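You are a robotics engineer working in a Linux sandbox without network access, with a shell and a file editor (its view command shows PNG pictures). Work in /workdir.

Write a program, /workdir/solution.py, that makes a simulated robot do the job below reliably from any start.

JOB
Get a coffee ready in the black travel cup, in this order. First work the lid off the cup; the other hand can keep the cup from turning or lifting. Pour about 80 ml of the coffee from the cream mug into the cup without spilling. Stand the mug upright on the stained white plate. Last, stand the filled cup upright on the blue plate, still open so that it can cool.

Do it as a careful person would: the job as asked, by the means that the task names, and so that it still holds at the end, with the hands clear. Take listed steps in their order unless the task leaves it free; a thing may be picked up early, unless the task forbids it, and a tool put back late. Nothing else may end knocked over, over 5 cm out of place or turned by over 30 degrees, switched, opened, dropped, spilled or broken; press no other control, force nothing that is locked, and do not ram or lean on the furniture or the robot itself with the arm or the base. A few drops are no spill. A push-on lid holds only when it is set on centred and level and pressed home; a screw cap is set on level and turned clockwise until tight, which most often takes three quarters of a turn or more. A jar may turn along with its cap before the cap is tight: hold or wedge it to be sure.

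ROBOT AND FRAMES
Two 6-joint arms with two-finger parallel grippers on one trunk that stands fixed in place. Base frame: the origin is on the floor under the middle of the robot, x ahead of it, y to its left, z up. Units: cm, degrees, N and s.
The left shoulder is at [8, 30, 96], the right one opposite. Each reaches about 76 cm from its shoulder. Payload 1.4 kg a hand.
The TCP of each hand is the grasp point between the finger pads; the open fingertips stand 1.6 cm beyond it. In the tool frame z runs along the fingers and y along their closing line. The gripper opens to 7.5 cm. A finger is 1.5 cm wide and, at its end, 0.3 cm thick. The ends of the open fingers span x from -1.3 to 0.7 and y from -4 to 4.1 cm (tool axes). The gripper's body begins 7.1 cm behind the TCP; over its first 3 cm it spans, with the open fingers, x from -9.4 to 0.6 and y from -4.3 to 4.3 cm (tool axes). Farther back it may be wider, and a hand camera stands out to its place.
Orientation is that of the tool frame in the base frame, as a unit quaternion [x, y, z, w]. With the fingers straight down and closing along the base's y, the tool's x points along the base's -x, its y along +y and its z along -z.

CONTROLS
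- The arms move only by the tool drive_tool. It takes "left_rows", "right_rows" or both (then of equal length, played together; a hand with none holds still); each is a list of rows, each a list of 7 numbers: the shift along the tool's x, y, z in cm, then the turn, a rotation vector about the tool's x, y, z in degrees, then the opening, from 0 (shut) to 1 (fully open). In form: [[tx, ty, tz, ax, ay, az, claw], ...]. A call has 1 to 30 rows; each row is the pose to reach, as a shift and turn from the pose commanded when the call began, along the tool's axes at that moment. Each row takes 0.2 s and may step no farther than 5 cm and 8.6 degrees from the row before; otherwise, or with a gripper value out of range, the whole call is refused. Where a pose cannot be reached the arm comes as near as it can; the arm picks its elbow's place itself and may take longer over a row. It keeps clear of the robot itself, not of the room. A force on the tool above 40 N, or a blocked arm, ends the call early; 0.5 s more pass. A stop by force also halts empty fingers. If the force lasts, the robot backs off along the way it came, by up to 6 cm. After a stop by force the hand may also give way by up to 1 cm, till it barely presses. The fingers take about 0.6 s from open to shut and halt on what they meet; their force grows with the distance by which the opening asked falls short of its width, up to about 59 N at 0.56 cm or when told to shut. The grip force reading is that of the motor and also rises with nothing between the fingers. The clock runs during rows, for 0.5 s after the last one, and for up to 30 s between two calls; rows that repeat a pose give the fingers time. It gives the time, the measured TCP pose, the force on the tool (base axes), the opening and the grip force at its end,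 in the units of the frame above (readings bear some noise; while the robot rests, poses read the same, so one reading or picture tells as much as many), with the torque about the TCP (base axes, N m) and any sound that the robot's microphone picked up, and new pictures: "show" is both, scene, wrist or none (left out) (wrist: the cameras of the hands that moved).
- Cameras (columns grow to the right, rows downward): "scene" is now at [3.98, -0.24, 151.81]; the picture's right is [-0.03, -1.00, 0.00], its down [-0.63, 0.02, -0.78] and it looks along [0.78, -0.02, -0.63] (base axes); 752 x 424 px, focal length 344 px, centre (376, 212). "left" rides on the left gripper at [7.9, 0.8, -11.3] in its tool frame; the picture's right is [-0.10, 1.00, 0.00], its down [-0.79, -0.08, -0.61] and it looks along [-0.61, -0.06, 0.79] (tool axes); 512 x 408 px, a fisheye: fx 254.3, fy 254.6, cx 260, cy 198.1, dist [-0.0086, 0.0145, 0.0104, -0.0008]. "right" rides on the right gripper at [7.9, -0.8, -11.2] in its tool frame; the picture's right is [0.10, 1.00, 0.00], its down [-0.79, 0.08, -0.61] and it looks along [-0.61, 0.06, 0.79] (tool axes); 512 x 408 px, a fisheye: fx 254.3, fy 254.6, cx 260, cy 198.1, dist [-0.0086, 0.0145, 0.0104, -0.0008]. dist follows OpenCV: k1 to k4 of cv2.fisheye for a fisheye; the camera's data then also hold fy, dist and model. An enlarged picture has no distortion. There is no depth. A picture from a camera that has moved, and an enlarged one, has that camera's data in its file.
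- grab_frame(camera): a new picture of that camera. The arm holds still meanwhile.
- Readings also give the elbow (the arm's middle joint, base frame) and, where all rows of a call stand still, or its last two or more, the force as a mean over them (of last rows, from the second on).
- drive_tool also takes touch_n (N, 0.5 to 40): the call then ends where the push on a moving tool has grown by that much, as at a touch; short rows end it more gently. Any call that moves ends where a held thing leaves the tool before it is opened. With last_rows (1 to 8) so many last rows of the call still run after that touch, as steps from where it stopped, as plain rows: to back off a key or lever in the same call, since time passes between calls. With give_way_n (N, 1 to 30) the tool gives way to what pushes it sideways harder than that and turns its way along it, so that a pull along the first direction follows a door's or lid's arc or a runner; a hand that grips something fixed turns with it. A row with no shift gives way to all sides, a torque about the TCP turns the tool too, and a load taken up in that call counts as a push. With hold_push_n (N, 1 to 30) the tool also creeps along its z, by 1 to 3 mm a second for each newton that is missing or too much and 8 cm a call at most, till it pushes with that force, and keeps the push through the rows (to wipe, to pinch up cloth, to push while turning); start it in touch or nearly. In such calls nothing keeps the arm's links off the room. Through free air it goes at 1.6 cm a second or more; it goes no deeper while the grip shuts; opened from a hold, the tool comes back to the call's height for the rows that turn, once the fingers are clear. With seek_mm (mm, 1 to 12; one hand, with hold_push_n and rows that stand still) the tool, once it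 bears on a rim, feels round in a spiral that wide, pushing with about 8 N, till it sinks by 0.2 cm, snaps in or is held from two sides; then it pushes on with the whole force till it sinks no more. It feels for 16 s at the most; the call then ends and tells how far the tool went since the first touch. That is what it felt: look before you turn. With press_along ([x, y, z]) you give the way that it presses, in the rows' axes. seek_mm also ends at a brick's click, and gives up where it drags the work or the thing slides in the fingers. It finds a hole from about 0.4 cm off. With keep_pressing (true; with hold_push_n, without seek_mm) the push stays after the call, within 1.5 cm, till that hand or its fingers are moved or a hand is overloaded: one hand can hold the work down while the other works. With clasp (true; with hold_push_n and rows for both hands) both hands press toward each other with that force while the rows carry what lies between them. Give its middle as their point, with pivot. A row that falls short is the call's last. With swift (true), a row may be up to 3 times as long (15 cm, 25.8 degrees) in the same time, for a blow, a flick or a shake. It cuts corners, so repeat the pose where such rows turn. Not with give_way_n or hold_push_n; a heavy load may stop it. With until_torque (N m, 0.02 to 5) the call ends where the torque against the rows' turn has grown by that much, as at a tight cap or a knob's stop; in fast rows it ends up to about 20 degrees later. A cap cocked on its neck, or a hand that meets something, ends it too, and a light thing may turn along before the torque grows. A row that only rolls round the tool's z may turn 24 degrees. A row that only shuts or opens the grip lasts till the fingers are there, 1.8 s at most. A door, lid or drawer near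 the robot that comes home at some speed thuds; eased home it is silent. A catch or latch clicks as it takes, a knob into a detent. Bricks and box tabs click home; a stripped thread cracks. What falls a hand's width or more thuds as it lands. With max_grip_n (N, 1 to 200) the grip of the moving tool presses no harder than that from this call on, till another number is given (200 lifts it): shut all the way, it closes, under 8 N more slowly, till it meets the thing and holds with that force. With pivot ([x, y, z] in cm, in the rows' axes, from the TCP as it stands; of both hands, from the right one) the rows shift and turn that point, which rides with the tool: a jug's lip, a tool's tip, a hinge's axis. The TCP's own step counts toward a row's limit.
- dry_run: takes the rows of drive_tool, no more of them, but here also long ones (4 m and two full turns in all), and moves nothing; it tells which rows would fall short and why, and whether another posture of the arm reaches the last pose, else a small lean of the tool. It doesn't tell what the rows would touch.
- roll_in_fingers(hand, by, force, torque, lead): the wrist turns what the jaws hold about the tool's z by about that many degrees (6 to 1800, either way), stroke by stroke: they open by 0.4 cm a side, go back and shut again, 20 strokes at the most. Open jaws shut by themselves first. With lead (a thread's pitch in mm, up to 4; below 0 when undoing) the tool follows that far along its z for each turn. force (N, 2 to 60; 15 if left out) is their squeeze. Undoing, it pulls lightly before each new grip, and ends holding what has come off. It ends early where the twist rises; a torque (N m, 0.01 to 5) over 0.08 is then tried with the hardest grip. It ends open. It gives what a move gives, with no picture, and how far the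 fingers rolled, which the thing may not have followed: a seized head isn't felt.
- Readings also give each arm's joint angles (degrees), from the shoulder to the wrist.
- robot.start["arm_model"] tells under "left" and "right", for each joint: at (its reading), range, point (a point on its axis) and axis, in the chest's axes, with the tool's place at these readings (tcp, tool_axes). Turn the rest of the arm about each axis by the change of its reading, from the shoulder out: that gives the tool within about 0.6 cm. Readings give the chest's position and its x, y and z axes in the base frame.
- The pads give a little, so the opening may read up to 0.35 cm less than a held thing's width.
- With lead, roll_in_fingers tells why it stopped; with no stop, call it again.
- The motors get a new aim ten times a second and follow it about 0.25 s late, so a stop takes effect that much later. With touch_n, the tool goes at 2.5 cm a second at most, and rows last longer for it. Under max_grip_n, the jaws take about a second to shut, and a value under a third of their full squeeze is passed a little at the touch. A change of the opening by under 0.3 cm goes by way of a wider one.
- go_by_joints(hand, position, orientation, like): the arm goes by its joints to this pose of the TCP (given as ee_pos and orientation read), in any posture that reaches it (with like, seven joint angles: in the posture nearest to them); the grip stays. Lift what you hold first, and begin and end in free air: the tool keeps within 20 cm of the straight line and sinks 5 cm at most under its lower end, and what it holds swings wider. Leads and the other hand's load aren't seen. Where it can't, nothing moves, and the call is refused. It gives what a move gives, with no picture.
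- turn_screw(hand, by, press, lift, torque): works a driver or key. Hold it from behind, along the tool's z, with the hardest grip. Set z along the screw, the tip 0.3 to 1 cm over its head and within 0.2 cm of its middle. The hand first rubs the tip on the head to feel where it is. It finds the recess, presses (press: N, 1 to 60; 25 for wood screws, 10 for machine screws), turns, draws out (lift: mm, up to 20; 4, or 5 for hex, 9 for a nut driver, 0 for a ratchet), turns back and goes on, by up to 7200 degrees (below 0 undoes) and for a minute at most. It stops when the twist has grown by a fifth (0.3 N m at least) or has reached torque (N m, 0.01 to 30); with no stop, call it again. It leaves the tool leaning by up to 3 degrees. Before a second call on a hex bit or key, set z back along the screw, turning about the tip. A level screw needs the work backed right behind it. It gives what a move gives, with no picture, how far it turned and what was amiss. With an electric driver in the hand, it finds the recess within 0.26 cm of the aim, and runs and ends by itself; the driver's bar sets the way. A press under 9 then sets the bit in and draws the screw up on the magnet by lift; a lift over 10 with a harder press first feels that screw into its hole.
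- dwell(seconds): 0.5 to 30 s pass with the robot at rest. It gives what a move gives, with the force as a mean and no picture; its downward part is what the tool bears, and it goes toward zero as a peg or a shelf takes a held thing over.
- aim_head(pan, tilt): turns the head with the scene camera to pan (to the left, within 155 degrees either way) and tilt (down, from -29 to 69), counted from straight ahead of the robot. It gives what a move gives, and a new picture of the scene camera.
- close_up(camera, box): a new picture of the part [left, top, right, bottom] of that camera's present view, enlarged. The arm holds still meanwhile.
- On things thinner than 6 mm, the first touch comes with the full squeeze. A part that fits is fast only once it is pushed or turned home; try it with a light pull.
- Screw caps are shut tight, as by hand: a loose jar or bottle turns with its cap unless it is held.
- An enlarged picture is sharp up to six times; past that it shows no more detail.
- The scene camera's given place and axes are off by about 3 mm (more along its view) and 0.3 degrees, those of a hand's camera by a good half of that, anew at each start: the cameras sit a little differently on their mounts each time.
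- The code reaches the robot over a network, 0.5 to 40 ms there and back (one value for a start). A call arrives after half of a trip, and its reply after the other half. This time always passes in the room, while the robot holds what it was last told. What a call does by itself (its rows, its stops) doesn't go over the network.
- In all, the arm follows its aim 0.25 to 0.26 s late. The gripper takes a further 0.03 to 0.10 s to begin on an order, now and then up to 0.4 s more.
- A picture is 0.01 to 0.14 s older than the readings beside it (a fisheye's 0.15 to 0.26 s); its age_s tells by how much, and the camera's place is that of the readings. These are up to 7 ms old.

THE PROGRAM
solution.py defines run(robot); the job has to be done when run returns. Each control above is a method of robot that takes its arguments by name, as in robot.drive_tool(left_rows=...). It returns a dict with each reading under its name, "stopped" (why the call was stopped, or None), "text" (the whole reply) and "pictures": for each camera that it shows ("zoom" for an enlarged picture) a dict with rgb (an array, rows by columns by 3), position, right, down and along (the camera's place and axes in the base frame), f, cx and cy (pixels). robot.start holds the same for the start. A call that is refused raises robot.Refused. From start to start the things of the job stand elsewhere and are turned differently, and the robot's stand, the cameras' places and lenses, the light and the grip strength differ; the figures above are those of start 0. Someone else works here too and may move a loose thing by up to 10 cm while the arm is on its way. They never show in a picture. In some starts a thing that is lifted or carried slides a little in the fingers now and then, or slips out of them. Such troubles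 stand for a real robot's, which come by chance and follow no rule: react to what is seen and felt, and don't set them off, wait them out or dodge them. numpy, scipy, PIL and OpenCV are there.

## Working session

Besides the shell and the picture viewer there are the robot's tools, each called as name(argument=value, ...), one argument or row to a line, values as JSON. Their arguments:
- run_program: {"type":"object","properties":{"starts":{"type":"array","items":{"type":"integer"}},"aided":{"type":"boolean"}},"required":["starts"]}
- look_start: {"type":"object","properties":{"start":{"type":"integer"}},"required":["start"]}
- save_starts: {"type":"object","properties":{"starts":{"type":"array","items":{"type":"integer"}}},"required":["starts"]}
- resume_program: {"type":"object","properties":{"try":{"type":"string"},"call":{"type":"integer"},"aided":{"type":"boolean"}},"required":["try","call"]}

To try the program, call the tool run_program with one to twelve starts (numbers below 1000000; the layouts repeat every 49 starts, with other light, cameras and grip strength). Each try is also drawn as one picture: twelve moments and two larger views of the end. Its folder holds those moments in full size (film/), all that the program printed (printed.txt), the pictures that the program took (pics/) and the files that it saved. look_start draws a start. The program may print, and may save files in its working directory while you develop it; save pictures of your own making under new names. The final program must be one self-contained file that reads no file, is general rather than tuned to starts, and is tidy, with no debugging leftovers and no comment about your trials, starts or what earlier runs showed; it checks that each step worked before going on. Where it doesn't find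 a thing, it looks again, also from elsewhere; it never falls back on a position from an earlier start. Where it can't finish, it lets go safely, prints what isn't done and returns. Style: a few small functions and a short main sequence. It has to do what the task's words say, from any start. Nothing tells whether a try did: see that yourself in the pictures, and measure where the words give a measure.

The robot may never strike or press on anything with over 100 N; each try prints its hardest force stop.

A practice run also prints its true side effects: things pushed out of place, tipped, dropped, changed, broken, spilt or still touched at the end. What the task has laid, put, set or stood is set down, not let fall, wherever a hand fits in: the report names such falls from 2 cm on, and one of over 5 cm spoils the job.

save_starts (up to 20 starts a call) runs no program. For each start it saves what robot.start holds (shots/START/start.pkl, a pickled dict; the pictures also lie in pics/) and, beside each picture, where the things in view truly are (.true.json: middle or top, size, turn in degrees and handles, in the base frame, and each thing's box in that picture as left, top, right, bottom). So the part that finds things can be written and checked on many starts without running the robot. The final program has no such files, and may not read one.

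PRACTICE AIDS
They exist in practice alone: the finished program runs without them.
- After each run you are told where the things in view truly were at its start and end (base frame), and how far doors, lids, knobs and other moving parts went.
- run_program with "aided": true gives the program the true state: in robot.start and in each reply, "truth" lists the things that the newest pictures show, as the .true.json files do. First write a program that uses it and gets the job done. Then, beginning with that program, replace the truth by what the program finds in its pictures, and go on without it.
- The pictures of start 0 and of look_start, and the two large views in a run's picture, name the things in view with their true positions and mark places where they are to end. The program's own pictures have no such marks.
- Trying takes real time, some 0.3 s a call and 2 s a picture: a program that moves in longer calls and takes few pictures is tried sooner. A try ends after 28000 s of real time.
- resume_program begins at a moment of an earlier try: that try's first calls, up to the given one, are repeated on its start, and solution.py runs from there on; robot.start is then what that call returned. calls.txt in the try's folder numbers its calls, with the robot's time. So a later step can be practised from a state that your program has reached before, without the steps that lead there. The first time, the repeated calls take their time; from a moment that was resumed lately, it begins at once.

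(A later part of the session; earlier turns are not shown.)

View /workdir/pics/m.png

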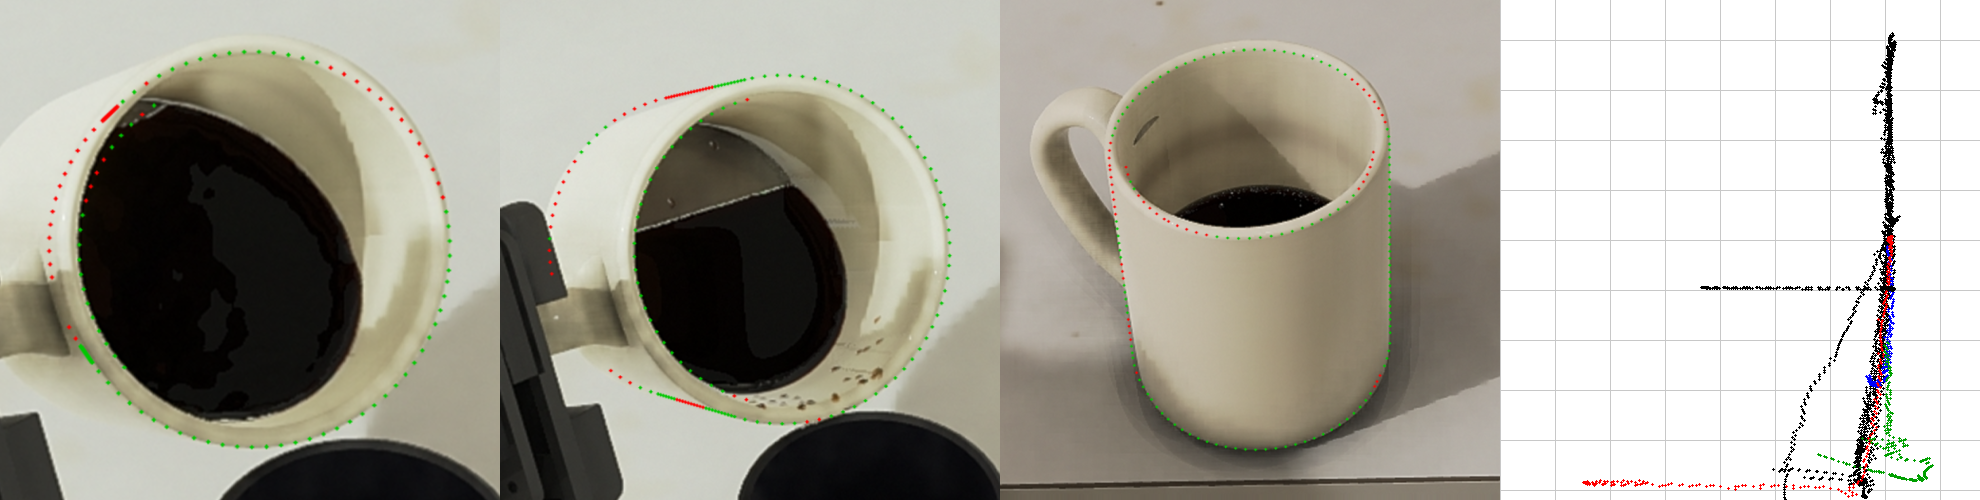

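```bash
cd /workdir; ls; ls dev src runs shots
```

```text
dev
pics
runs
shots
solution.py
src
start0
dev:
a1.py
a2.py
a3.py
a4.py
a5.py
base.py
draw.py
e1.py
e2.py
e3.py
e4.py
e5.py
e6.py
e7.py
fit.py
mk7.sh
mont.py
mot.py

runs:
002_start0
003_start5
004_start5
005_start5
006_start5
007_start5
008_start5
009_start5
010_start5

shots:
0
1
10
11
12
13
14
15
16
17
18
19
2
3
4
5
6
7
8
9

src:
1_geometry.py
2_vision.py
```

```bash
cd /workdir; cat src/1_geometry.py src/2_vision.py
```

```text
"""Open the travel cup, pour 80 ml of coffee into it, and stand mug and cup on their plates.

Lengths are in cm and angles in degrees. A pose is a 4 x 4 matrix in the base frame. A thing's
own frame lies in the middle of its foot with z up; the mug's x points along its handle.
"""
from collections import namedtuple
from itertools import product

import cv2
import numpy as np
from numpy.linalg import inv, norm
from scipy.spatial.transform import Rotation

PORTION = 80.0  # ml
COUNTER = 91.4  # height of the worktop
PLATE_WELL = 0.9  # height of a plate's middle over the worktop
MUG_BORE, MUG_FLOOR, MUG_TOP = 3.42, 0.6, 9.5


class Setback(Exception):
    """A step did not work out and has to be tried afresh."""


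# ---------------------------------------------------------------- poses

def unit(v):
    return v / (norm(v, axis=-1, keepdims=True) + 1e-12)


def shift(x=0.0, y=0.0, z=0.0):
    pose = np.eye(4)
    pose[:3, 3] = x, y, z
    return pose


def spin(x=0.0, y=0.0, z=0.0):
    pose = np.eye(4)
    pose[:3, :3] = cv2.Rodrigues(np.radians([x, y, z]))[0]
    return pose


def turn_of(pose):
    return Rotation.from_matrix(pose[:3, :3]).as_rotvec(degrees=True)


def tilt_of(pose):
    return np.degrees(np.arccos(np.clip(pose[2, 2], -1, 1)))


def yaw_of(pose):
    return np.degrees(np.arctan2(pose[1, 0], pose[0, 0]))


def wrap(angle):
    return (angle + 180) % 360 - 180


def apply(pose, points):
    return np.asarray(points) @ pose[:3, :3].T + pose[:3, 3]


def standing(x, y, yaw=0.0, height=0.0):
    return shift(x, y, COUNTER + height) @ spin(z=yaw)


def apart(a, b):
    return norm(a[:2, 3] - b[:2, 3])


def line(a, b, step, turn, least=1):
    """Poses that lead from a to b in steps of at most this length and angle."""
    move, twist = b[:3, 3] - a[:3, 3], turn_of(inv(a) @ b)
    count = max(least, int(np.ceil(max(norm(move) / step, norm(twist) / turn))))
    return [shift(*move * t) @ a @ spin(*twist * t) for t in np.arange(1, count + 1) / count]


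# ---------------------------------------------------------------- outlines in pictures

# profile: (radius, height) round the axis. tint: how the thing differs from what lies behind it
# in lightness, yellowness and redness. shade: the worth of a step in lightness of either sign.
Shape = namedtuple('Shape', 'profile tint shade')
DARK = (-3.0, 0, 0)
SHUT_CUP = Shape([(0, 0), (2.35, 0), (2.53, 0.2), (3.19, 8.9), (3.58, 8.9), (3.58, 10.3), (0, 10.3)], DARK, 0)
OPEN_CUP = Shape([(0, 0), (2.35, 0), (2.53, 0.2), (3.27, 10.0), (0, 10.0)], DARK, 0)
LID = Shape([(0, 0), (3.58, 0), (3.58, 1.4), (0, 1.4)], DARK, 0)
MUG = Shape([(0, 0), (3.2, 0), (3.7, 0.35), (3.9, 1.0), (3.9, 9.35), (3.75, MUG_TOP), (3.55, MUG_TOP),
             (MUG_BORE, 9.35), (MUG_BORE, MUG_FLOOR), (0, MUG_FLOOR)], (0, 22.0, 0), 8)
PLATE = [(0, 0), (6, 0), (9.9, 1.8), (9.9, 2.0), (0, 2.0)]
WHITE_PLATE = Shape(PLATE, (5.0, -10.0, 0), 10)
BLUE_PLATE = Shape(PLATE, (-1.0, -4.0, -3.0), 0)


def project(pic, points):
    d = np.asarray(points, float) - pic['position']
    x, y, z = d @ pic['right'], d @ pic['down'], d @ pic['along']
    if pic.get('model') == 'fisheye':
        r = np.hypot(x, y) + 1e-9
        angle = np.arctan2(r, z)
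        scale = angle * np.polyval([*pic['dist'][::-1], 1], angle ** 2) / r
    else:
        scale = 1 / np.maximum(z, 0.1)
    return np.stack([pic['cx'] + pic['f'] * x * scale, pic['cy'] + pic.get('fy', pic['f']) * y * scale], -1)


def in_view(pic, uv):
    return ((uv > 3) & (uv < np.array(pic['rgb'].shape[1::-1]) - 3)).all(-1)


def colours(pic, uv):
    """Lightness, yellowness and redness at these pixels, relative to the pale surfaces in view."""
    if 'colours' not in pic:
        r, g, b = cv2.split(np.log(cv2.GaussianBlur(np.float32(pic['rgb']), (0, 0), 0.8) + 30))
        image = np.dstack([(r + g) / 2, cv2.GaussianBlur(g - b, (0, 0), 1), cv2.GaussianBlur(r - g, (0, 0), 1)])
        some = image[::4, ::4].reshape(-1, 3)
        pic['colours'] = image - np.median(some[some[:, 0] >= np.median(some[:, 0])], 0)
    flat = np.float32(uv - 0.5).reshape(len(uv), -1, 2)
    found = cv2.remap(pic['colours'], flat[..., 0], flat[..., 1], cv2.INTER_LINEAR, borderMode=cv2.BORDER_REPLICATE)
    return found.reshape(*uv.shape[:-1], 3)


def contrast(shape, step):
    return step @ shape.tint + shape.shade * np.abs(step[..., 0])


def contour(shape, eye, gap):
    """Points and normals where the sight from the eye grazes a round thing, in the thing's frame."""
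    profile = np.array(shape.profile, float)
    far, along = np.hypot(*eye[:2]), np.diff(profile, axis=0)
    normal = unit(along[:, ::-1] * [1, -1])
    rows = []
    for k, ((r, z), (nr, nz)) in enumerate(zip(profile, normal)):
        graze = (r - nz * (eye[2] - z) / nr) / far if nr > 1e-6 else 2
        count = int(norm(along[k]) / gap) if abs(graze) < 1 else 0
        rows += [(*(profile[k] + along[k] * (i + 0.5) / count), sign * np.arccos(graze), nr, nz)
                 for i in range(count) for sign in (-1, 1)]
        if k and normal[k - 1, 0] * nz > normal[k - 1, 1] * nr:
            angles = np.arange(-np.pi, np.pi, gap / r)
            facing = np.c_[far * np.cos(angles) - r, np.full(len(angles), eye[2] - z)] @ normal[k - 1:k + 1].T
            rows += [(r, z, a, *unit(np.abs(f[::-1]) @ normal[k - 1:k + 1]))
                     for a, f in zip(angles, facing) if f[0] * f[1] < 0]
    r, z, angle, nr, nz = np.array(rows).T
    c, s = np.cos(angle + np.arctan2(eye[1], eye[0])), np.sin(angle + np.arctan2(eye[1], eye[0]))
    points, normals = np.c_[r * c, r * s, z], np.c_[nr * c, nr * s, nz]
    sight = points[:, None] + unit(eye - points)[:, None] * np.arange(0 if shape.shade else -6, 8, 0.3)[:, None]
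    outside = profile[1:profile[:, 1].argmax() + 1]
    wall = np.interp(sight[..., 2], outside[:, 1], outside[:, 0], 0, 0) * (sight[..., 2] < outside[-1, 1] - 0.2)
    free = (np.hypot(sight[..., 0], sight[..., 1]) > wall - 0.05).all(1)
    return points[free], normals[free]


def hidden(pic, points, balls):
    """Which points have one of the balls (x, y, z, radius) between them and the camera."""
    sight, centres = points - pic['position'], balls[:, :3] - pic['position']
    depth = unit(sight) @ centres.T
    met = (centres ** 2).sum(1) - depth ** 2 < balls[:, 3] ** 2
    return (met & (depth > 3) & (depth < norm(sight, axis=-1)[..., None])).any(-1)


def outline(pic, shape, pose, balls=None, gap=0.3):
    """The visible outline: its points in the room, their pixels and the outward pixel normals."""
    points, normals = contour(shape, apply(inv(pose), pic['position']), gap)
    points, normals = apply(pose, points), normals @ pose[:3, :3].T
    uv = project(pic, points)
    tangent = project(pic, points + 0.01 * unit(np.cross(normals, points - pic['position']))) - uv
    keep = np.ones(len(uv), bool) if balls is None else in_view(pic, uv) & ~hidden(pic, points, balls)
    return points[keep], uv[keep], unit(tangent[keep, ::-1] * [-1, 1])


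def edge_offsets(pic, shape, uv, out, reach):
    """How far outward the thing's edge lies from each outline pixel, and how clear it is."""
    steps = np.arange(-reach - 1.5, reach + 1.6, 0.5)
    across = colours(pic, uv[:, None] + out[:, None] * steps[:, None])
    strength, steps = np.maximum(contrast(shape, across[:, :-6] - across[:, 6:]), 1e-6), steps[3:-3]
    peak = strength >= np.maximum(np.roll(strength, 1, 1), np.roll(strength, -1, 1))
    best = (np.tanh(strength) * peak * np.exp(-0.7 * (steps / reach) ** 2)).argmax(1)[:, None]
    clear = np.take_along_axis(strength, best, 1)
    weight = np.maximum(strength - 0.6 * clear, 0) * (np.abs(np.arange(len(steps)) - best) <= 3)
    return (weight * steps).sum(1) / weight.sum(1), np.tanh(clear[:, 0])


def slide(pic, shape, pose, balls, span, depths=(1.0,)):
    """Swing the pose round the camera, by up to span pixels, to where its outline meets most edges."""
    eye, ticks = pic['position'], np.arange(-span, span + 1, 3.0)
    moves = np.array(list(product(ticks, ticks)))
    middle = apply(pose, [0, 0, np.max(shape.profile, 0)[1] / 2])
    best = -1.0, np.zeros(2), pose
    for depth in depths:
        trial = shift(*(middle - eye) * (depth - 1)) @ pose
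        _, uv, out = outline(pic, shape, trial, balls, 0.45)
        if len(uv):
            at = uv + moves[:, None]
            score = np.tanh(contrast(shape, colours(pic, at - 2.5 * out) - colours(pic, at + 2.5 * out))).mean(1)
            if score.max() > best[0]:
                best = score.max(), moves[score.argmax()], trial
    axes = np.array([pic['right'], pic['down']])
    rate = project(pic, middle + np.cross(np.radians(axes), middle - eye)) - project(pic, middle)
    return shift(*eye) @ spin(*np.linalg.solve(rate.T, best[1]) @ axes) @ shift(*-eye) @ best[2]


def refine(pic, shape, pose, balls, expected, spread):
    """Fit the outline to the edges. spread: how far x, y, z and the tilt may lie from the expected pose.

    Returns the pose and the share of the visible outline that lies on a clear edge.
    """
    prior = 1 / np.r_[spread[:3], np.radians([spread[3]] * 3)]
    for reach in (8, 6, 4, 3, 3):
        points, uv, out = outline(pic, shape, pose, balls)
        if len(uv) < 25:
            return pose, 0.0
        offset, clear = edge_offsets(pic, shape, uv, out, reach)
        rate = np.stack([((project(pic, points + 0.01 * e) - uv) * out).sum(1) * 100 for e in np.eye(3)], 1)
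        jacobian = np.c_[rate, np.cross(points - pose[:3, 3], rate)]
        away = np.r_[pose[:3, 3] - expected[:3, 3], np.radians(turn_of(pose @ inv(expected)))]
        step = np.zeros(6)
        for scale in reach / np.array([1, 2, 3, 4, 4]):
            weight = 0.4 * clear / np.sqrt(1 + ((offset - jacobian @ step) / scale) ** 4)
            step = np.linalg.lstsq(np.vstack([jacobian * weight[:, None], np.diag(prior)]),
                                   np.r_[offset * weight, -prior * away], rcond=None)[0]
        pose = shift(*pose[:3, 3] + step[:3]) @ spin(*np.degrees(step[3:])) @ shift(*-pose[:3, 3]) @ pose
    return pose, np.mean((np.abs(offset - jacobian @ step) < 1.5) & (clear > 0.3))


def mug_volume(pose, level):
    """Millilitres in the mug when the coffee's surface is at this height."""
    ticks = np.arange(-MUG_BORE, MUG_BORE, 0.05) + 0.025
    x, y = np.meshgrid(ticks, ticks)
    floor = np.c_[x.ravel(), y.ravel(), np.full(x.size, MUG_FLOOR)][np.hypot(x, y).ravel() < MUG_BORE]
    return np.maximum(level - apply(pose, floor)[:, 2], 0).mean() / pose[2, 2] * np.pi * MUG_BORE ** 2


def coffee_level(pic, pose, balls):
    """The height up to which the mug's inner wall is dark with coffee, or None if that can't be seen."""
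    angle, z = (a.ravel() for a in np.meshgrid(np.radians(np.arange(0, 360, 2)), np.arange(MUG_FLOOR + 0.5, 9.2, 0.05)))
    wall = np.c_[MUG_BORE * np.cos(angle), MUG_BORE * np.sin(angle), z]
    eye = apply(inv(pose), pic['position'])
    mouth = wall + (eye - wall) * ((MUG_TOP - z) / (eye[2] - z))[:, None]
    wall = apply(pose, wall[norm(mouth[:, :2], axis=1) < MUG_BORE - 0.15])
    wall = wall[in_view(pic, project(pic, wall)) & ~hidden(pic, wall, balls)]
    if len(wall) < 500:
        return None
    wall = wall[wall[:, 2].argsort()]
    blue = colours(pic, project(pic, wall)) @ [1, -1, -0.5]
    darkest, palest = np.percentile(blue, [1, 90])
    votes = np.cumsum(np.where(blue < (darkest + palest) / 2, 1.0, -0.5))
    return wall[votes.argmax(), 2] if palest - darkest > 0.7 and votes.max() > 100 else None
```

```bash
cd /workdir; cat dev/base.py dev/mot.py; cat dev/e7.py dev/mk7.sh
```

```text
import pickle
import numpy as np
import cv2
from scipy.spatial.transform import Rotation as Rot
from scipy.optimize import least_squares

UP = np.array([0.0, 0.0, 1.0])
FREE = [0, 1, 3, 4, 5, 6]

def unit(v):
    v = np.asarray(v, float)
    return v / np.linalg.norm(v, axis=-1, keepdims=True)

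def turn(axis, deg):
    x, y, z = axis
    k = np.array([[0, -z, y], [z, 0, -x], [-y, x, 0]]) / np.sqrt(x * x + y * y + z * z)
    a = np.radians(deg)
    return np.eye(3) + np.sin(a) * k + (1 - np.cos(a)) * k @ k

def hand_axes(heading, dip, roll=0.0):
    level = np.array([[0, 0, 1], [0, 1, 0], [-1, 0, 0]], float)
    return turn(UP, heading) @ turn([0, 1, 0], dip) @ level @ turn(UP, roll)

class Chain:
    def __init__(self, model, chest):
        self.at = np.array(model['at'])[FREE]
        self.lo, self.hi = np.array(model['range'])[FREE].T
        self.point = np.array(model['point'])[FREE] + chest
        self.axis = unit(np.array(model['axis'])[FREE])
        self.tcp = np.array(model['tcp']) + chest
        self.axes = Rot.from_matrix(np.array(model['tool_axes']).T).as_matrix()
    def forward(self, q):
        R, t, points, axes = np.eye(3), np.zeros(3), [], []
        for a, p, d in zip(self.axis, self.point, q - self.at):
            points.append(R @ p + t)
            axes.append(R @ a)
            R = R @ turn(a, d)
            t = points[-1] - R @ p
        return R @ self.tcp + t, R @ self.axes, np.array(points), np.array(axes)
    def solve(self, p, R, q):
        q = np.array(q, float)
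        for _ in range(40):
            p0, R0, pts, ax = self.forward(q)
            e = np.r_[p - p0, 20 * cv2.Rodrigues(R @ R0.T)[0].ravel()]
            if np.abs(e).max() < 0.03:
                return q
            J = np.vstack([np.cross(ax, p0 - pts).T, 20 * ax.T])
            d = np.degrees(np.linalg.solve(J.T @ J + 0.5 * np.eye(6), J.T @ e))
            q = np.clip(q + d * min(1, 25 / np.abs(d).max()), self.lo, self.hi)
        return None

class Arm:
    def __init__(self, rig, side):
        self.rig, self.side, self.claw = rig, side, 1.0
        self.chain = Chain(rig.robot.start.get('arm_model', MODEL)[side], np.array(rig.last['chest position']))
    def read(self, k): return self.rig.last[f'{self.side}_{k}']
    @property
    def p(self): return np.array(self.read('ee_pos'))
    @property
    def R(self): return Rot.from_quat(self.read('orientation')).as_matrix()
    @property
    def q(self): return np.array(self.read('joint angles'))[FREE]
    def rows(self, rows, **kw):
        return self.rig.call('drive_tool', **{self.side + '_rows': [[float(x) for x in r] for r in rows]}, **kw)
    def move(self, p, R=None, step=2.5, dstep=7.0, **kw):
        R = self.R if R is None else R
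        d = self.R.T @ (np.asarray(p, float) - self.p)
        w = Rot.from_matrix(self.R.T @ R).as_rotvec(degrees=True)
        n = int(min(30, max(2, np.ceil(max(np.linalg.norm(d) / step, np.linalg.norm(w) / dstep)))))
        return self.rows([[*(d * k / n), *(w * k / n), self.claw] for k in range(1, n + 1)], **kw)
    def grip(self, claw, n=3, **kw):
        self.claw = claw
        return self.rows([[0] * 6 + [claw]] * n, **kw)
    def show(self, tag=''):
        print(tag, self.side, 'p', self.p, 'q', self.q, 'F', self.read('force'), 'M', self.read('moment'), 'w', self.read('gripper_width'), self.read('grasp_force'), 'stop', self.rig.last['stopped'])

class Rig:
    def __init__(self, robot):
        self.robot, self.last, self.log = robot, dict(robot.start), []
        self.left, self.right = Arm(self, 'left'), Arm(self, 'right')
    def call(self, name, **kw):
        r = getattr(self.robot, name)(**kw)
        self.last.update(r)
        return r
    def snap(self, tag, camera, box=None):
        r = self.call('grab_frame', camera=camera) if box is None else self.call('close_up', camera=camera, box=[int(b) for b in box])
        pic = dict(list(r['pictures'].values())[0])
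        pic['state'] = {k: v for k, v in self.last.items() if k not in ('pictures',)}
        pickle.dump(pic, open(f'{tag}.pkl', 'wb'))
        cv2.imwrite(f'{tag}.png', pic['rgb'][:, :, ::-1])
        return pic

def project(pic, P):
    d = np.asarray(P, float) - pic['position']
    x, y, z = d @ pic['right'], d @ pic['down'], d @ pic['along']
    if pic.get('model') == 'fisheye':
        r = np.hypot(x, y) + 1e-9
        t = np.arctan2(r, z)
        k = pic['dist']
        s = t * (1 + k[0] * t**2 + k[1] * t**4 + k[2] * t**6 + k[3] * t**8) / r
    else:
        s = 1 / z
    return np.stack([pic['cx'] + pic['f'] * x * s, pic['cy'] + pic.get('fy', pic['f']) * y * s], -1)

MODEL = {'left': {'at': [-0.3, 26.56, 0.0, 92.75, 60.83, 90.34, -0.27], 'range': [[-148.0, 173.0], [-88.0, 118.0], [0.0, 0.0], [2.0, 175.0], [-88.0, 88.0], [2.0, 178.0], [-118.0, 118.0]], 'point': [[6.0, 30.0, -4.09], [8.0, 30.01, 0.0], [8.0, 30.01, 0.0], [19.8, 30.07, 23.61], [44.1, 30.19, 16.85], [48.04, 30.22, 9.44], [44.08, 30.22, 5.92]], 'axis': [[0.0, 0.0, -1.0], [-0.0052, 1.0, 0.0], [0.0, 0.0, 0.0], [-0.0052, 1.0, 0.0], [-0.0052, 1.0, 0.0], [1.0, 0.0052, -0.0025], [0.0025, -0.006, 1.0]], 'slides': [False, False, False, False, False, False, False], 'tcp': [39.64, 30.29, -7.17], 'tool_axes': [[-1.0, -0.0005, 0.0025], [-0.0005, 1.0, 0.006], [-0.0025, 0.006, -1.0]]}, 'right': {'at': [-0.03, 26.84, 0.0, 92.79, 60.5, 89.56, -0.24], 'range': [[-148.0, 173.0], [-88.0, 118.0], [0.0, 0.0], [2.0, 175.0], [-88.0, 88.0], [2.0, 178.0], [-118.0, 118.0]], 'point': [[6.0, -30.0, -4.09], [8.0, -30.0, 0.0], [8.0, -30.0, 0.0], [19.92, -30.0, 23.56], [44.18, -30.02, 16.66], [48.11, -30.02, 9.25], [44.16, -29.99, 5.73]], 'axis': [[0.0, 0.0, 1.0], [0.0005, 1.0, 0.0], [0.0, 0.0, 0.0], [0.0005, 1.0, 0.0], [0.0005, 1.0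, 0.0], [-1.0, 0.0005, 0.0023], [-0.0023, 0.0078, -1.0]], 'slides': [False, False, False, False, False, False, False], 'tcp': [39.73, -29.91, -7.36], 'tool_axes': [[-1.0, -0.0037, 0.0023], [-0.0037, 1.0, 0.0078], [-0.0023, 0.0078, -1.0]]}}
def follow(a, poses, step=2.5, dstep=7.0, **kw):
    p0, R0 = a.p, a.R
    dense, (p1, R1) = [], (p0, R0)
    for p, R in poses:
        p = np.asarray(p, float)
        w = Rot.from_matrix(R1.T @ R).as_rotvec()
        n = int(max(1, np.ceil(max(np.linalg.norm(p - p1) / step, np.degrees(np.linalg.norm(w)) / dstep))))
        dense += [(p1 + (p - p1) * k / n, R1 @ Rot.from_rotvec(w * k / n).as_matrix()) for k in range(1, n + 1)]
        p1, R1 = p, R
    while dense:
        rows = []
        for p, R in dense[:30]:
            w = Rot.from_matrix(R0.T @ R).as_rotvec(degrees=True)
            if np.linalg.norm(w) > 160: break
            rows.append([*(R0.T @ (p - p0)), *w, a.claw])
        r = a.rows(rows, **kw)
        note = [l for l in r['text'].split('\n') if not l.startswith(('t:', 'left_', 'right_', 'chest', 'head')) and 'joints allow' not in l]
        if note: print('   note:', note)
        if r['stopped']: return r['stopped']
        p0, R0 = dense[len(rows) - 1]
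        dense = dense[len(rows):]

def swing(a, p, R, seed=None):
    q1 = a.chain.solve(np.array(p, float), R, a.q if seed is None else seed)
    q0 = a.q
    n = int(np.abs(q1 - q0).max() / 5) + 2
    return follow(a, [a.chain.forward(q0 + (q1 - q0) * k / n)[:2] for k in range(1, n + 1)], 4, 8)

def settle(a, p, R, tries=3, tol=0.12, **kw):
    for _ in range(tries):
        follow(a, [(p, R)], **kw)
        e = a.R.T @ (p - a.p)
        if 0: print('   settle', e, Rot.from_matrix(a.R.T @ R).as_rotvec(degrees=True))
        if np.abs(e).max() < tol: break

def see(a, tag, profile, feat, p, R=np.eye(3), span=50):
    g = a.rig
    pic = g.snap(tag, a.side)
    img = feat(pic)
    hid = hidden_by(pic['position'], [(b.p, b.R, b.read('gripper_width')) for b in (g.left, g.right)])
    p, R = coarse(pic, img, profile, np.array(p, float), R, span)
    p, R, q, info = fit(pic, img, profile, p, R, reaches=(8, 5, 3, 3), hidden=hid)
    cv2.imwrite(tag + '_fit.png', draw_fit(pic, info, crop=False))
    print(tag, 'seen', p, np.degrees(R[:2, 2]), round(q, 2))
    tilt = np.cross(UP, R[:, 2])
    return p, Rot.from_rotvec(tilt).as_matrix()

def zoom(g, tag, P, half=8):
    sc = g.scene
    u, v = project(sc, P); h = half * sc['f'] / np.linalg.norm(P - sc['position'])
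    return g.snap(tag, 'scene', [u - h, v - h, u + h, v + h])

def truth(g, name):
    for t in g.last.get('truth', []):
        if t['name'] == name: return t
def tshow(g, *names):
    for n in names:
        t = truth(g, n)
        print('   T', n, t and (t['centre'], t['yaw'], t['tilt']))
KP = np.array([80, 80, 80, 10, 10, 10.])
LOG = []
def sagged(a, p, R, w, com):
    q = a.chain.solve(p, R, a.seed)
    assert q is not None, (p, R)
    a.seed = q
    _, _, pts, ax = a.chain.forward(q)
    tau = np.cross(ax, p + R @ com - pts)[:, 2] * w / 100
    a.tau = tau
    a.qc = q + np.degrees(tau / KP)
    return a.chain.forward(a.qc)[:2]
def carry(a, poses, w, com, step=2, dstep=5, hold=0):
    dense = []; p1, R1 = a.goal
    for p, R in poses:
        rv = Rot.from_matrix(R1.T @ R).as_rotvec()
        n = int(max(1, np.ceil(max(np.linalg.norm(p - p1) / step, np.degrees(np.linalg.norm(rv)) / dstep))))
        dense += [(p1 + (p - p1) * k / n, R1 @ Rot.from_rotvec(rv * k / n).as_matrix()) for k in range(1, n + 1)]
        p1, R1 = p, R
    dense += dense[-1:] * hold
    aims = [sagged(a, p, R, a.w + (w - a.w) * min(1, (i + 1) / min(5, len(dense))), com) for i, (p, R) in enumerate(dense)]
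    a.goal, a.w = dense[-1], w
    for i in range(0, len(aims), 30):
        p0, R0 = a.aim
        r = a.rows([[*(R0.T @ (p - p0)), *Rot.from_matrix(R0.T @ R).as_rotvec(degrees=True), a.claw] for p, R in aims[i:i + 30]])
        a.aim = aims[i:i + 30][-1]
        note = [l for l in r['text'].split('\n') if not l.startswith(('t:', 'left_', 'right_', 'chest', 'head')) and 'joints allow' not in l]
        if note: print('   note:', note)
    LOG.append((a.qc, a.q, a.tau, a.seed))

def run(robot):
    np.set_printoptions(precision=2, suppress=True)
    g = Rig(robot); L, Rt = g.left, g.right
    g.scene = g.snap('s', 'scene'); L.claw = 0
    cup = np.array([44.9, -1.0, 91.4])
    Rm = Rot.from_rotvec(np.cross(UP, np.radians([-1.44, -1.4, 0]))).as_matrix() @ turn(UP, 160); pm = np.array([56.48, 15.28, 91.8])
    tp, tR = Rm.T @ (np.array([49.91, 17.58, 96.9]) - pm), Rm.T @ Rot.from_quat([0.159, 0.869, -0.065, 0.464]).as_matrix()

    com = tR.T @ ([0, 0, 4] - tp)
    fix = np.zeros(3)
    def pose(th, d, z, yaw=115):
        R = turn(UP, yaw) @ turn([1, 0, 0], -th)
        lip = cup + [0, 0, 10 + z + 0.5] + d * turn(UP, yaw)[:, 1] + fix
        return lip + R @ (tp - [0, 3.7, 9.5]), R @ tR
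    def look(tag):
        zoom(g, tag, cup + [6, 2, 10], 8.5); t = truth(g, 'mug')
        print(tag, g.last['t'], t['centre'], t['tilt'], t['foot_top_z'], 'err', L.p - L.goal[0])
    L.seed = L.q; L.w = 5; L.goal = pose(40, -4, 3.5); L.aim = sagged(L, *L.goal, 5, com)
    fix += [-0.9, 1.0, -0.2]
    P = lambda th: pose(th, np.interp(th, [30, 45, 55, 80], [-6, -1.8, -1.0, -1]), np.interp(th, [30, 45, 55, 68, 80], [3.5, 3.3, 3, 2.4, 1.8]))
    carry(L, [P(30)], 4.6, com, hold=3); look('b30')
    carry(L, [P(45), P(50)], 4.6, com, dstep=3, hold=3); look('b50')
    aims = [sagged(L, *P(th), w, com) for th, w in PROFILE]
    p0, R0 = L.aim
    t0 = g.last['t']
    r = L.rows([[*(R0.T @ (p - p0)), *Rot.from_matrix(R0.T @ R).as_rotvec(degrees=True), 0] for p, R in aims], swift=SWIFT)
    print('pour', r['t'] - t0, len(aims) * 0.2 + 0.5, r['stopped'], [l for l in r['text'].split('\n') if not l.startswith(('t:', 'left_', 'right_', 'chest', 'head'))])
    L.aim, L.goal, L.w = aims[-1], P(PROFILE[-1][0]), PROFILE[-1][1]
    carry(L, [P(50)], 3.8, com, hold=5); look('e50')
    carry(L, [P(45), P(30)], 3.8, com, hold=5); look('e30')
cd /workdir; cat dev/base.py dev/fit.py dev/mot.py dev/e7.py > solution.py; echo "PROFILE = $1; SWIFT = $2" >> solution.py
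```

```bash
cd /workdir; cat dev/draw.py dev/a5.py dev/mont.py; ls shots/0 shots/0/pics; cat shots/0/pics/*scene.true.json | head -80; ls runs/010_start5 runs/009_start5
```

```text
import pickle
def draw(pic, items, size=400, gamma=0.7, balls=None, crop=True):
    z = 2
    im = cv2.resize((255 * (pic['rgb'][:, :, ::-1] / 255.) ** gamma).astype(np.uint8), None, fx=z, fy=z, interpolation=cv2.INTER_CUBIC)
    allu = []
    for it in items:
        if isinstance(it, tuple):
            _, uv, out = outline(pic, it[0], it[1], balls)
            if not len(uv): continue
            off, cl = edge_offsets(pic, it[0], uv, out, 3)
            cols = [(0, 200, 0) if abs(o) < 1.5 and c > 0.3 else (0, 0, 255) for o, c in zip(off, cl)]
        else:
            uv = project(pic, it); cols = [(255, 0, 255)] * len(uv)
        allu.append(uv)
        for u, c in zip(uv, cols):
            cv2.circle(im, tuple(np.int32(np.clip((u * z - 0.5) * 16, -1e6, 1e6)).tolist()), 26, c, -1, cv2.LINE_AA, 4)
    if crop and allu:
        uv = np.vstack(allu); c = (uv.min(0) + uv.max(0)) / 2 * z; h = min(1500, np.ptp(uv, axis=0).max() * z * 1.25)
        im = cv2.getRectSubPix(im, (int(h), int(h)), tuple(map(float, c)))
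    return cv2.resize(im, (size * im.shape[1] // im.shape[0], size), interpolation=cv2.INTER_AREA)
def sheet(ims, cols, path='/workdir/pics/m.png', labels=None):
    if labels:
        for im, l in zip(ims, labels): cv2.putText(im, str(l), (4, 16), 0, 0.5, (255, 0, 0), 1, cv2.LINE_AA)
    rows = [np.hstack(ims[i:i + cols]) for i in range(0, len(ims), cols)]
    W = max(r.shape[1] for r in rows)
    cv2.imwrite(path, np.vstack([np.pad(r, ((0, 0), (0, W - r.shape[1]), (0, 0))) for r in rows]))
NOB = np.zeros((0, 4))
np.set_printoptions(precision=2, suppress=True, linewidth=170)
for f in ('src/1_geometry.py','src/2_vision.py','dev/draw.py'): exec(open('/workdir/'+f).read())
import sys
RO,RB,MUG_BORE=map(float,sys.argv[1:4])
MUG = Shape([(0, 0), (RB-0.7, 0), (RB-0.2, 0.35), (RB, 1.0), (RO, 9.3), (RO-0.13, 9.5), (MUG_BORE+0.13, 9.5), (MUG_BORE, 9.3), (MUG_BORE, 0.5), (0, 0.5)], (0, 22.0, 0), 8)
ims=[];res=[]
plot=np.full((500,480,3),255,np.uint8)
for r in np.arange(0,4.1,0.5): cv2.line(plot,(int(r*110),0),(int(r*110),500),(200,200,200))
for z in range(10): cv2.line(plot,(0,490-z*50),(480,490-z*50),(200,200,200))
for i,(run,t) in enumerate([(9,'t40'),(9,'t46b'),(9,'t53b'),(9,'t59b'),(9,'t65b'),(9,'t71b'),(10,'b30'),(10,'b50'),(10,'e50'),(10,'e30'),(2,'mug')]):
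    pic=pickle.load(open(f'runs/{run:03d}_start{5 if run>2 else 0}/{t}.pkl','rb'))
    tr=[x for x in pic['state']['truth'] if x['name']=='mug'][0]
    T=shift(*tr['centre'])@spin(z=tr['yaw'])@spin(x=-tr['tilt'])@shift(-1.8,0,-4.75)
    B=np.c_[apply(T,[[4.6,0,8],[4.6,0,2.6],[9,0,5],[9,0,9]]),[1.2,1.2,3,3]]
    best=(0,0)
    for a,b in product((-2,0,2),repeat=2):
        P=slide(pic,MUG,T@spin(a,b),B,30,(0.98,1,1.02))
        P,q=refine(pic,MUG,P,B,T,(2,2,2,8))
        if q>best[1]: best=P,q
    P,q=best
    lv=coffee_level(pic,P,NOB)
    print(t,tr['tilt'],round(tilt_of(P),1),apply(P,[0,3.7,9.5])-apply(T,[0,3.7,9.5]),round(q,2),lv and round(mug_volume(P,lv),1))
    pts,uv,out=outline(pic,MUG,P,B); off,cl=edge_offsets(pic,MUG,uv,out,4); L=apply(inv(P),pts)
    res+= [(round(np.hypot(*l[:2]),1),round(l[2],2) if (l[2]<1.01 or l[2]>9.25) else 3*round(l[2]/3),o/pic['f']*norm(p-pic['position'])) for l,o,c,p in zip(L,off,cl,pts) if c>0.3]
    m=np.uint8(pic['rgb'][...,2]<45); cs,_=cv2.findContours(m,cv2.RETR_LIST,cv2.CHAIN_APPROX_NONE)
    c0=project(pic,apply(P,[0,0,9.5])); c=min([c for c in cs if len(c)>150],key=lambda c:norm(c.mean((0,1))-c0))[:,0]+0.5
    d=pic['along']+np.outer((c[:,0]-pic['cx'])/pic['f'],pic['right'])+np.outer((c[:,1]-pic['cy'])/pic['f'],pic['down'])
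    X=apply(inv(P),pic['position']+d*((lv-pic['position'][2])/d[:,2:])); eye=apply(inv(P),pic['position'])
    mo=X+(eye-X)*((9.5-X[:,2])/(eye[2]-X[:,2]))[:,None]; X=X[norm(mo[:,:2],axis=1)<MUG_BORE-0.15]
    col={'e50':(0,0,255),'e30':(0,160,0),'b30':(255,0,0)}.get(t,(0,0,0))
    for x in X: cv2.circle(plot,(int(np.hypot(*x[:2])*110),int(490-x[2]*50)),1,col,-1)
    if t in('b50','e50','mug'): ims.append(draw(pic,[(MUG,P)],500,1,B))
    if t=='b50':
        C=standing(44.9,-1.0); Pc,qc=refine(pic,OPEN_CUP,slide(pic,OPEN_CUP,C,NOB,30),NOB,C,(2,2,2,0.2)); print('cup',Pc[:3,3]-C[:3,3],qc)
for k in sorted(set(r[:2] for r in res)):
    e=[r[2] for r in res if r[:2]==k]; print(np.array(k),len(e),round(np.median(e),3),end=' | ')
sheet(ims+[plot],4)
import sys,cv2,numpy as np
out,h,cols=sys.argv[1],int(sys.argv[2]),int(sys.argv[3])
ims=[]
for f in sys.argv[4:]:
    g=1
    if ':' in f: f,g=f.split(':'); g=float(g)
    im=cv2.imread(f)
    if g!=1: im=(255*(im/255.)**g).astype(np.uint8)
    ims.append(cv2.resize(im,(int(im.shape[1]*h/im.shape[0]),h),interpolation=cv2.INTER_AREA if h<im.shape[0] else cv2.INTER_CUBIC))
rows=[np.hstack(ims[i:i+cols]) for i in range(0,len(ims),cols)]
W=max(r.shape[1] for r in rows)
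cv2.imwrite(out,np.vstack([np.pad(r,((0,0),(0,W-r.shape[1]),(0,0))) for r in rows]))
shots/0:
pics
start.pkl

shots/0/pics:
000_left.json
000_left.png
000_left.true.json
000_right.json
000_right.png
000_right.true.json
000_scene.json
000_scene.png
000_scene.true.json
{"time_s": 0.0, "things": [{"name": "travel cup", "centre": [61.1, -11.5, 96.4], "size": [6.6, 6.4, 10.0], "yaw": 45.0, "tilt": 0, "foot_top_z": [91.4, 101.4], "box": [405, 236, 433, 267]}, {"name": "mug", "centre": [57.5, 6.4, 96.1], "size": [11.6, 7.8, 9.5], "yaw": 62.0, "tilt": 0, "foot_top_z": [91.4, 100.9], "handles": [[60.0, 11.1, 96.9]], "box": [316, 232, 364, 287]}, {"name": "side plate", "centre": [63.7, 34.6, 92.4], "size": [20.0, 19.7, 2.0], "yaw": 0.0, "tilt": 0, "foot_top_z": [91.4, 93.4], "box": [205, 221, 266, 280]}, {"name": "side plate", "centre": [67.6, -34.8, 92.4], "size": [20.0, 19.7, 2.0], "yaw": -78.0, "tilt": 0, "foot_top_z": [91.4, 93.4], "box": [466, 208, 547, 262]}, {"name": "travel cup lid", "centre": [61.1, -11.5, 101.0], "size": [7.2, 7.2, 1.4], "yaw": 45.0, "tilt": 0, "foot_top_z": [100.3, 101.7], "box": [403, 216, 437, 242]}, {"name": "utensil drawer", "centre": [72.6, 26.5, 75.9], "handles": [[49.8, 26.5, 77.6]], "moves": "slides", "axis": [-1.0, 0.0, 0.0], "now": 0.0, "shut_open": [0.0, 38.0], "box": [118, 302, 390, 341]}, {"name": "coffee drawer", "centre": [72.6, -38.5, 75.9], "handles": [[49.8, -38.5, 77.6]], "moves": "slides", "axis": [-1.0, 0.0, 0.0], "now": 0.0, "shut_open": [0.0, 38.0], "box": [396, 299, 634, 336]}, {"name": "coffee pod", "centre": [81.5, 35.5, 93.6], "size": [5.1, 5.1, 4.5], "yaw": -90.0, "tilt": 0, "foot_top_z": [91.4, 95.9], "box": [228, 190, 249, 212]}]}runs/009_start5:
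calls.txt
e0.pkl
e0.png
e30.pkl
e30.png
film
film.png
in.pkl
in.png
inz.pkl
inz.png
lift.pkl
lift.png
log.pkl
pics
printed.txt
s.pkl
s.png
solution.py
t30.pkl
t30.png
t40.pkl
t40.png
t46a.pkl
t46a.png
t46b.pkl
t46b.png
t50a.pkl
t50a.png
t50b.pkl
t50b.png
t53a.pkl
t53a.png
t53b.pkl
t53b.png
t56a.pkl
t56a.png
t56b.pkl
t56b.png
t59a.pkl
t59a.png
t59b.pkl
t59b.png
t62a.pkl
t62a.png
t62b.pkl
t62b.png
t65a.pkl
t65a.png
t65b.pkl
t65b.png
t68a.pkl
t68a.png
t68b.pkl
t68b.png
t71a.pkl
t71a.png
t71b.pkl
t71b.png

runs/010_start5:
b30.pkl
b30.png
b50.pkl
b50.png
calls.txt
e30.pkl
e30.png
e50.pkl
e50.png
film
film.png
pics
printed.txt
s.pkl
s.png
solution.py
```

```bash
cd /workdir; python dev/mont.py pics/m.png 280 4 $(for i in $(seq 0 19); do ls shots/$i/pics/*scene.png; done)
```

```text
(no output)
```

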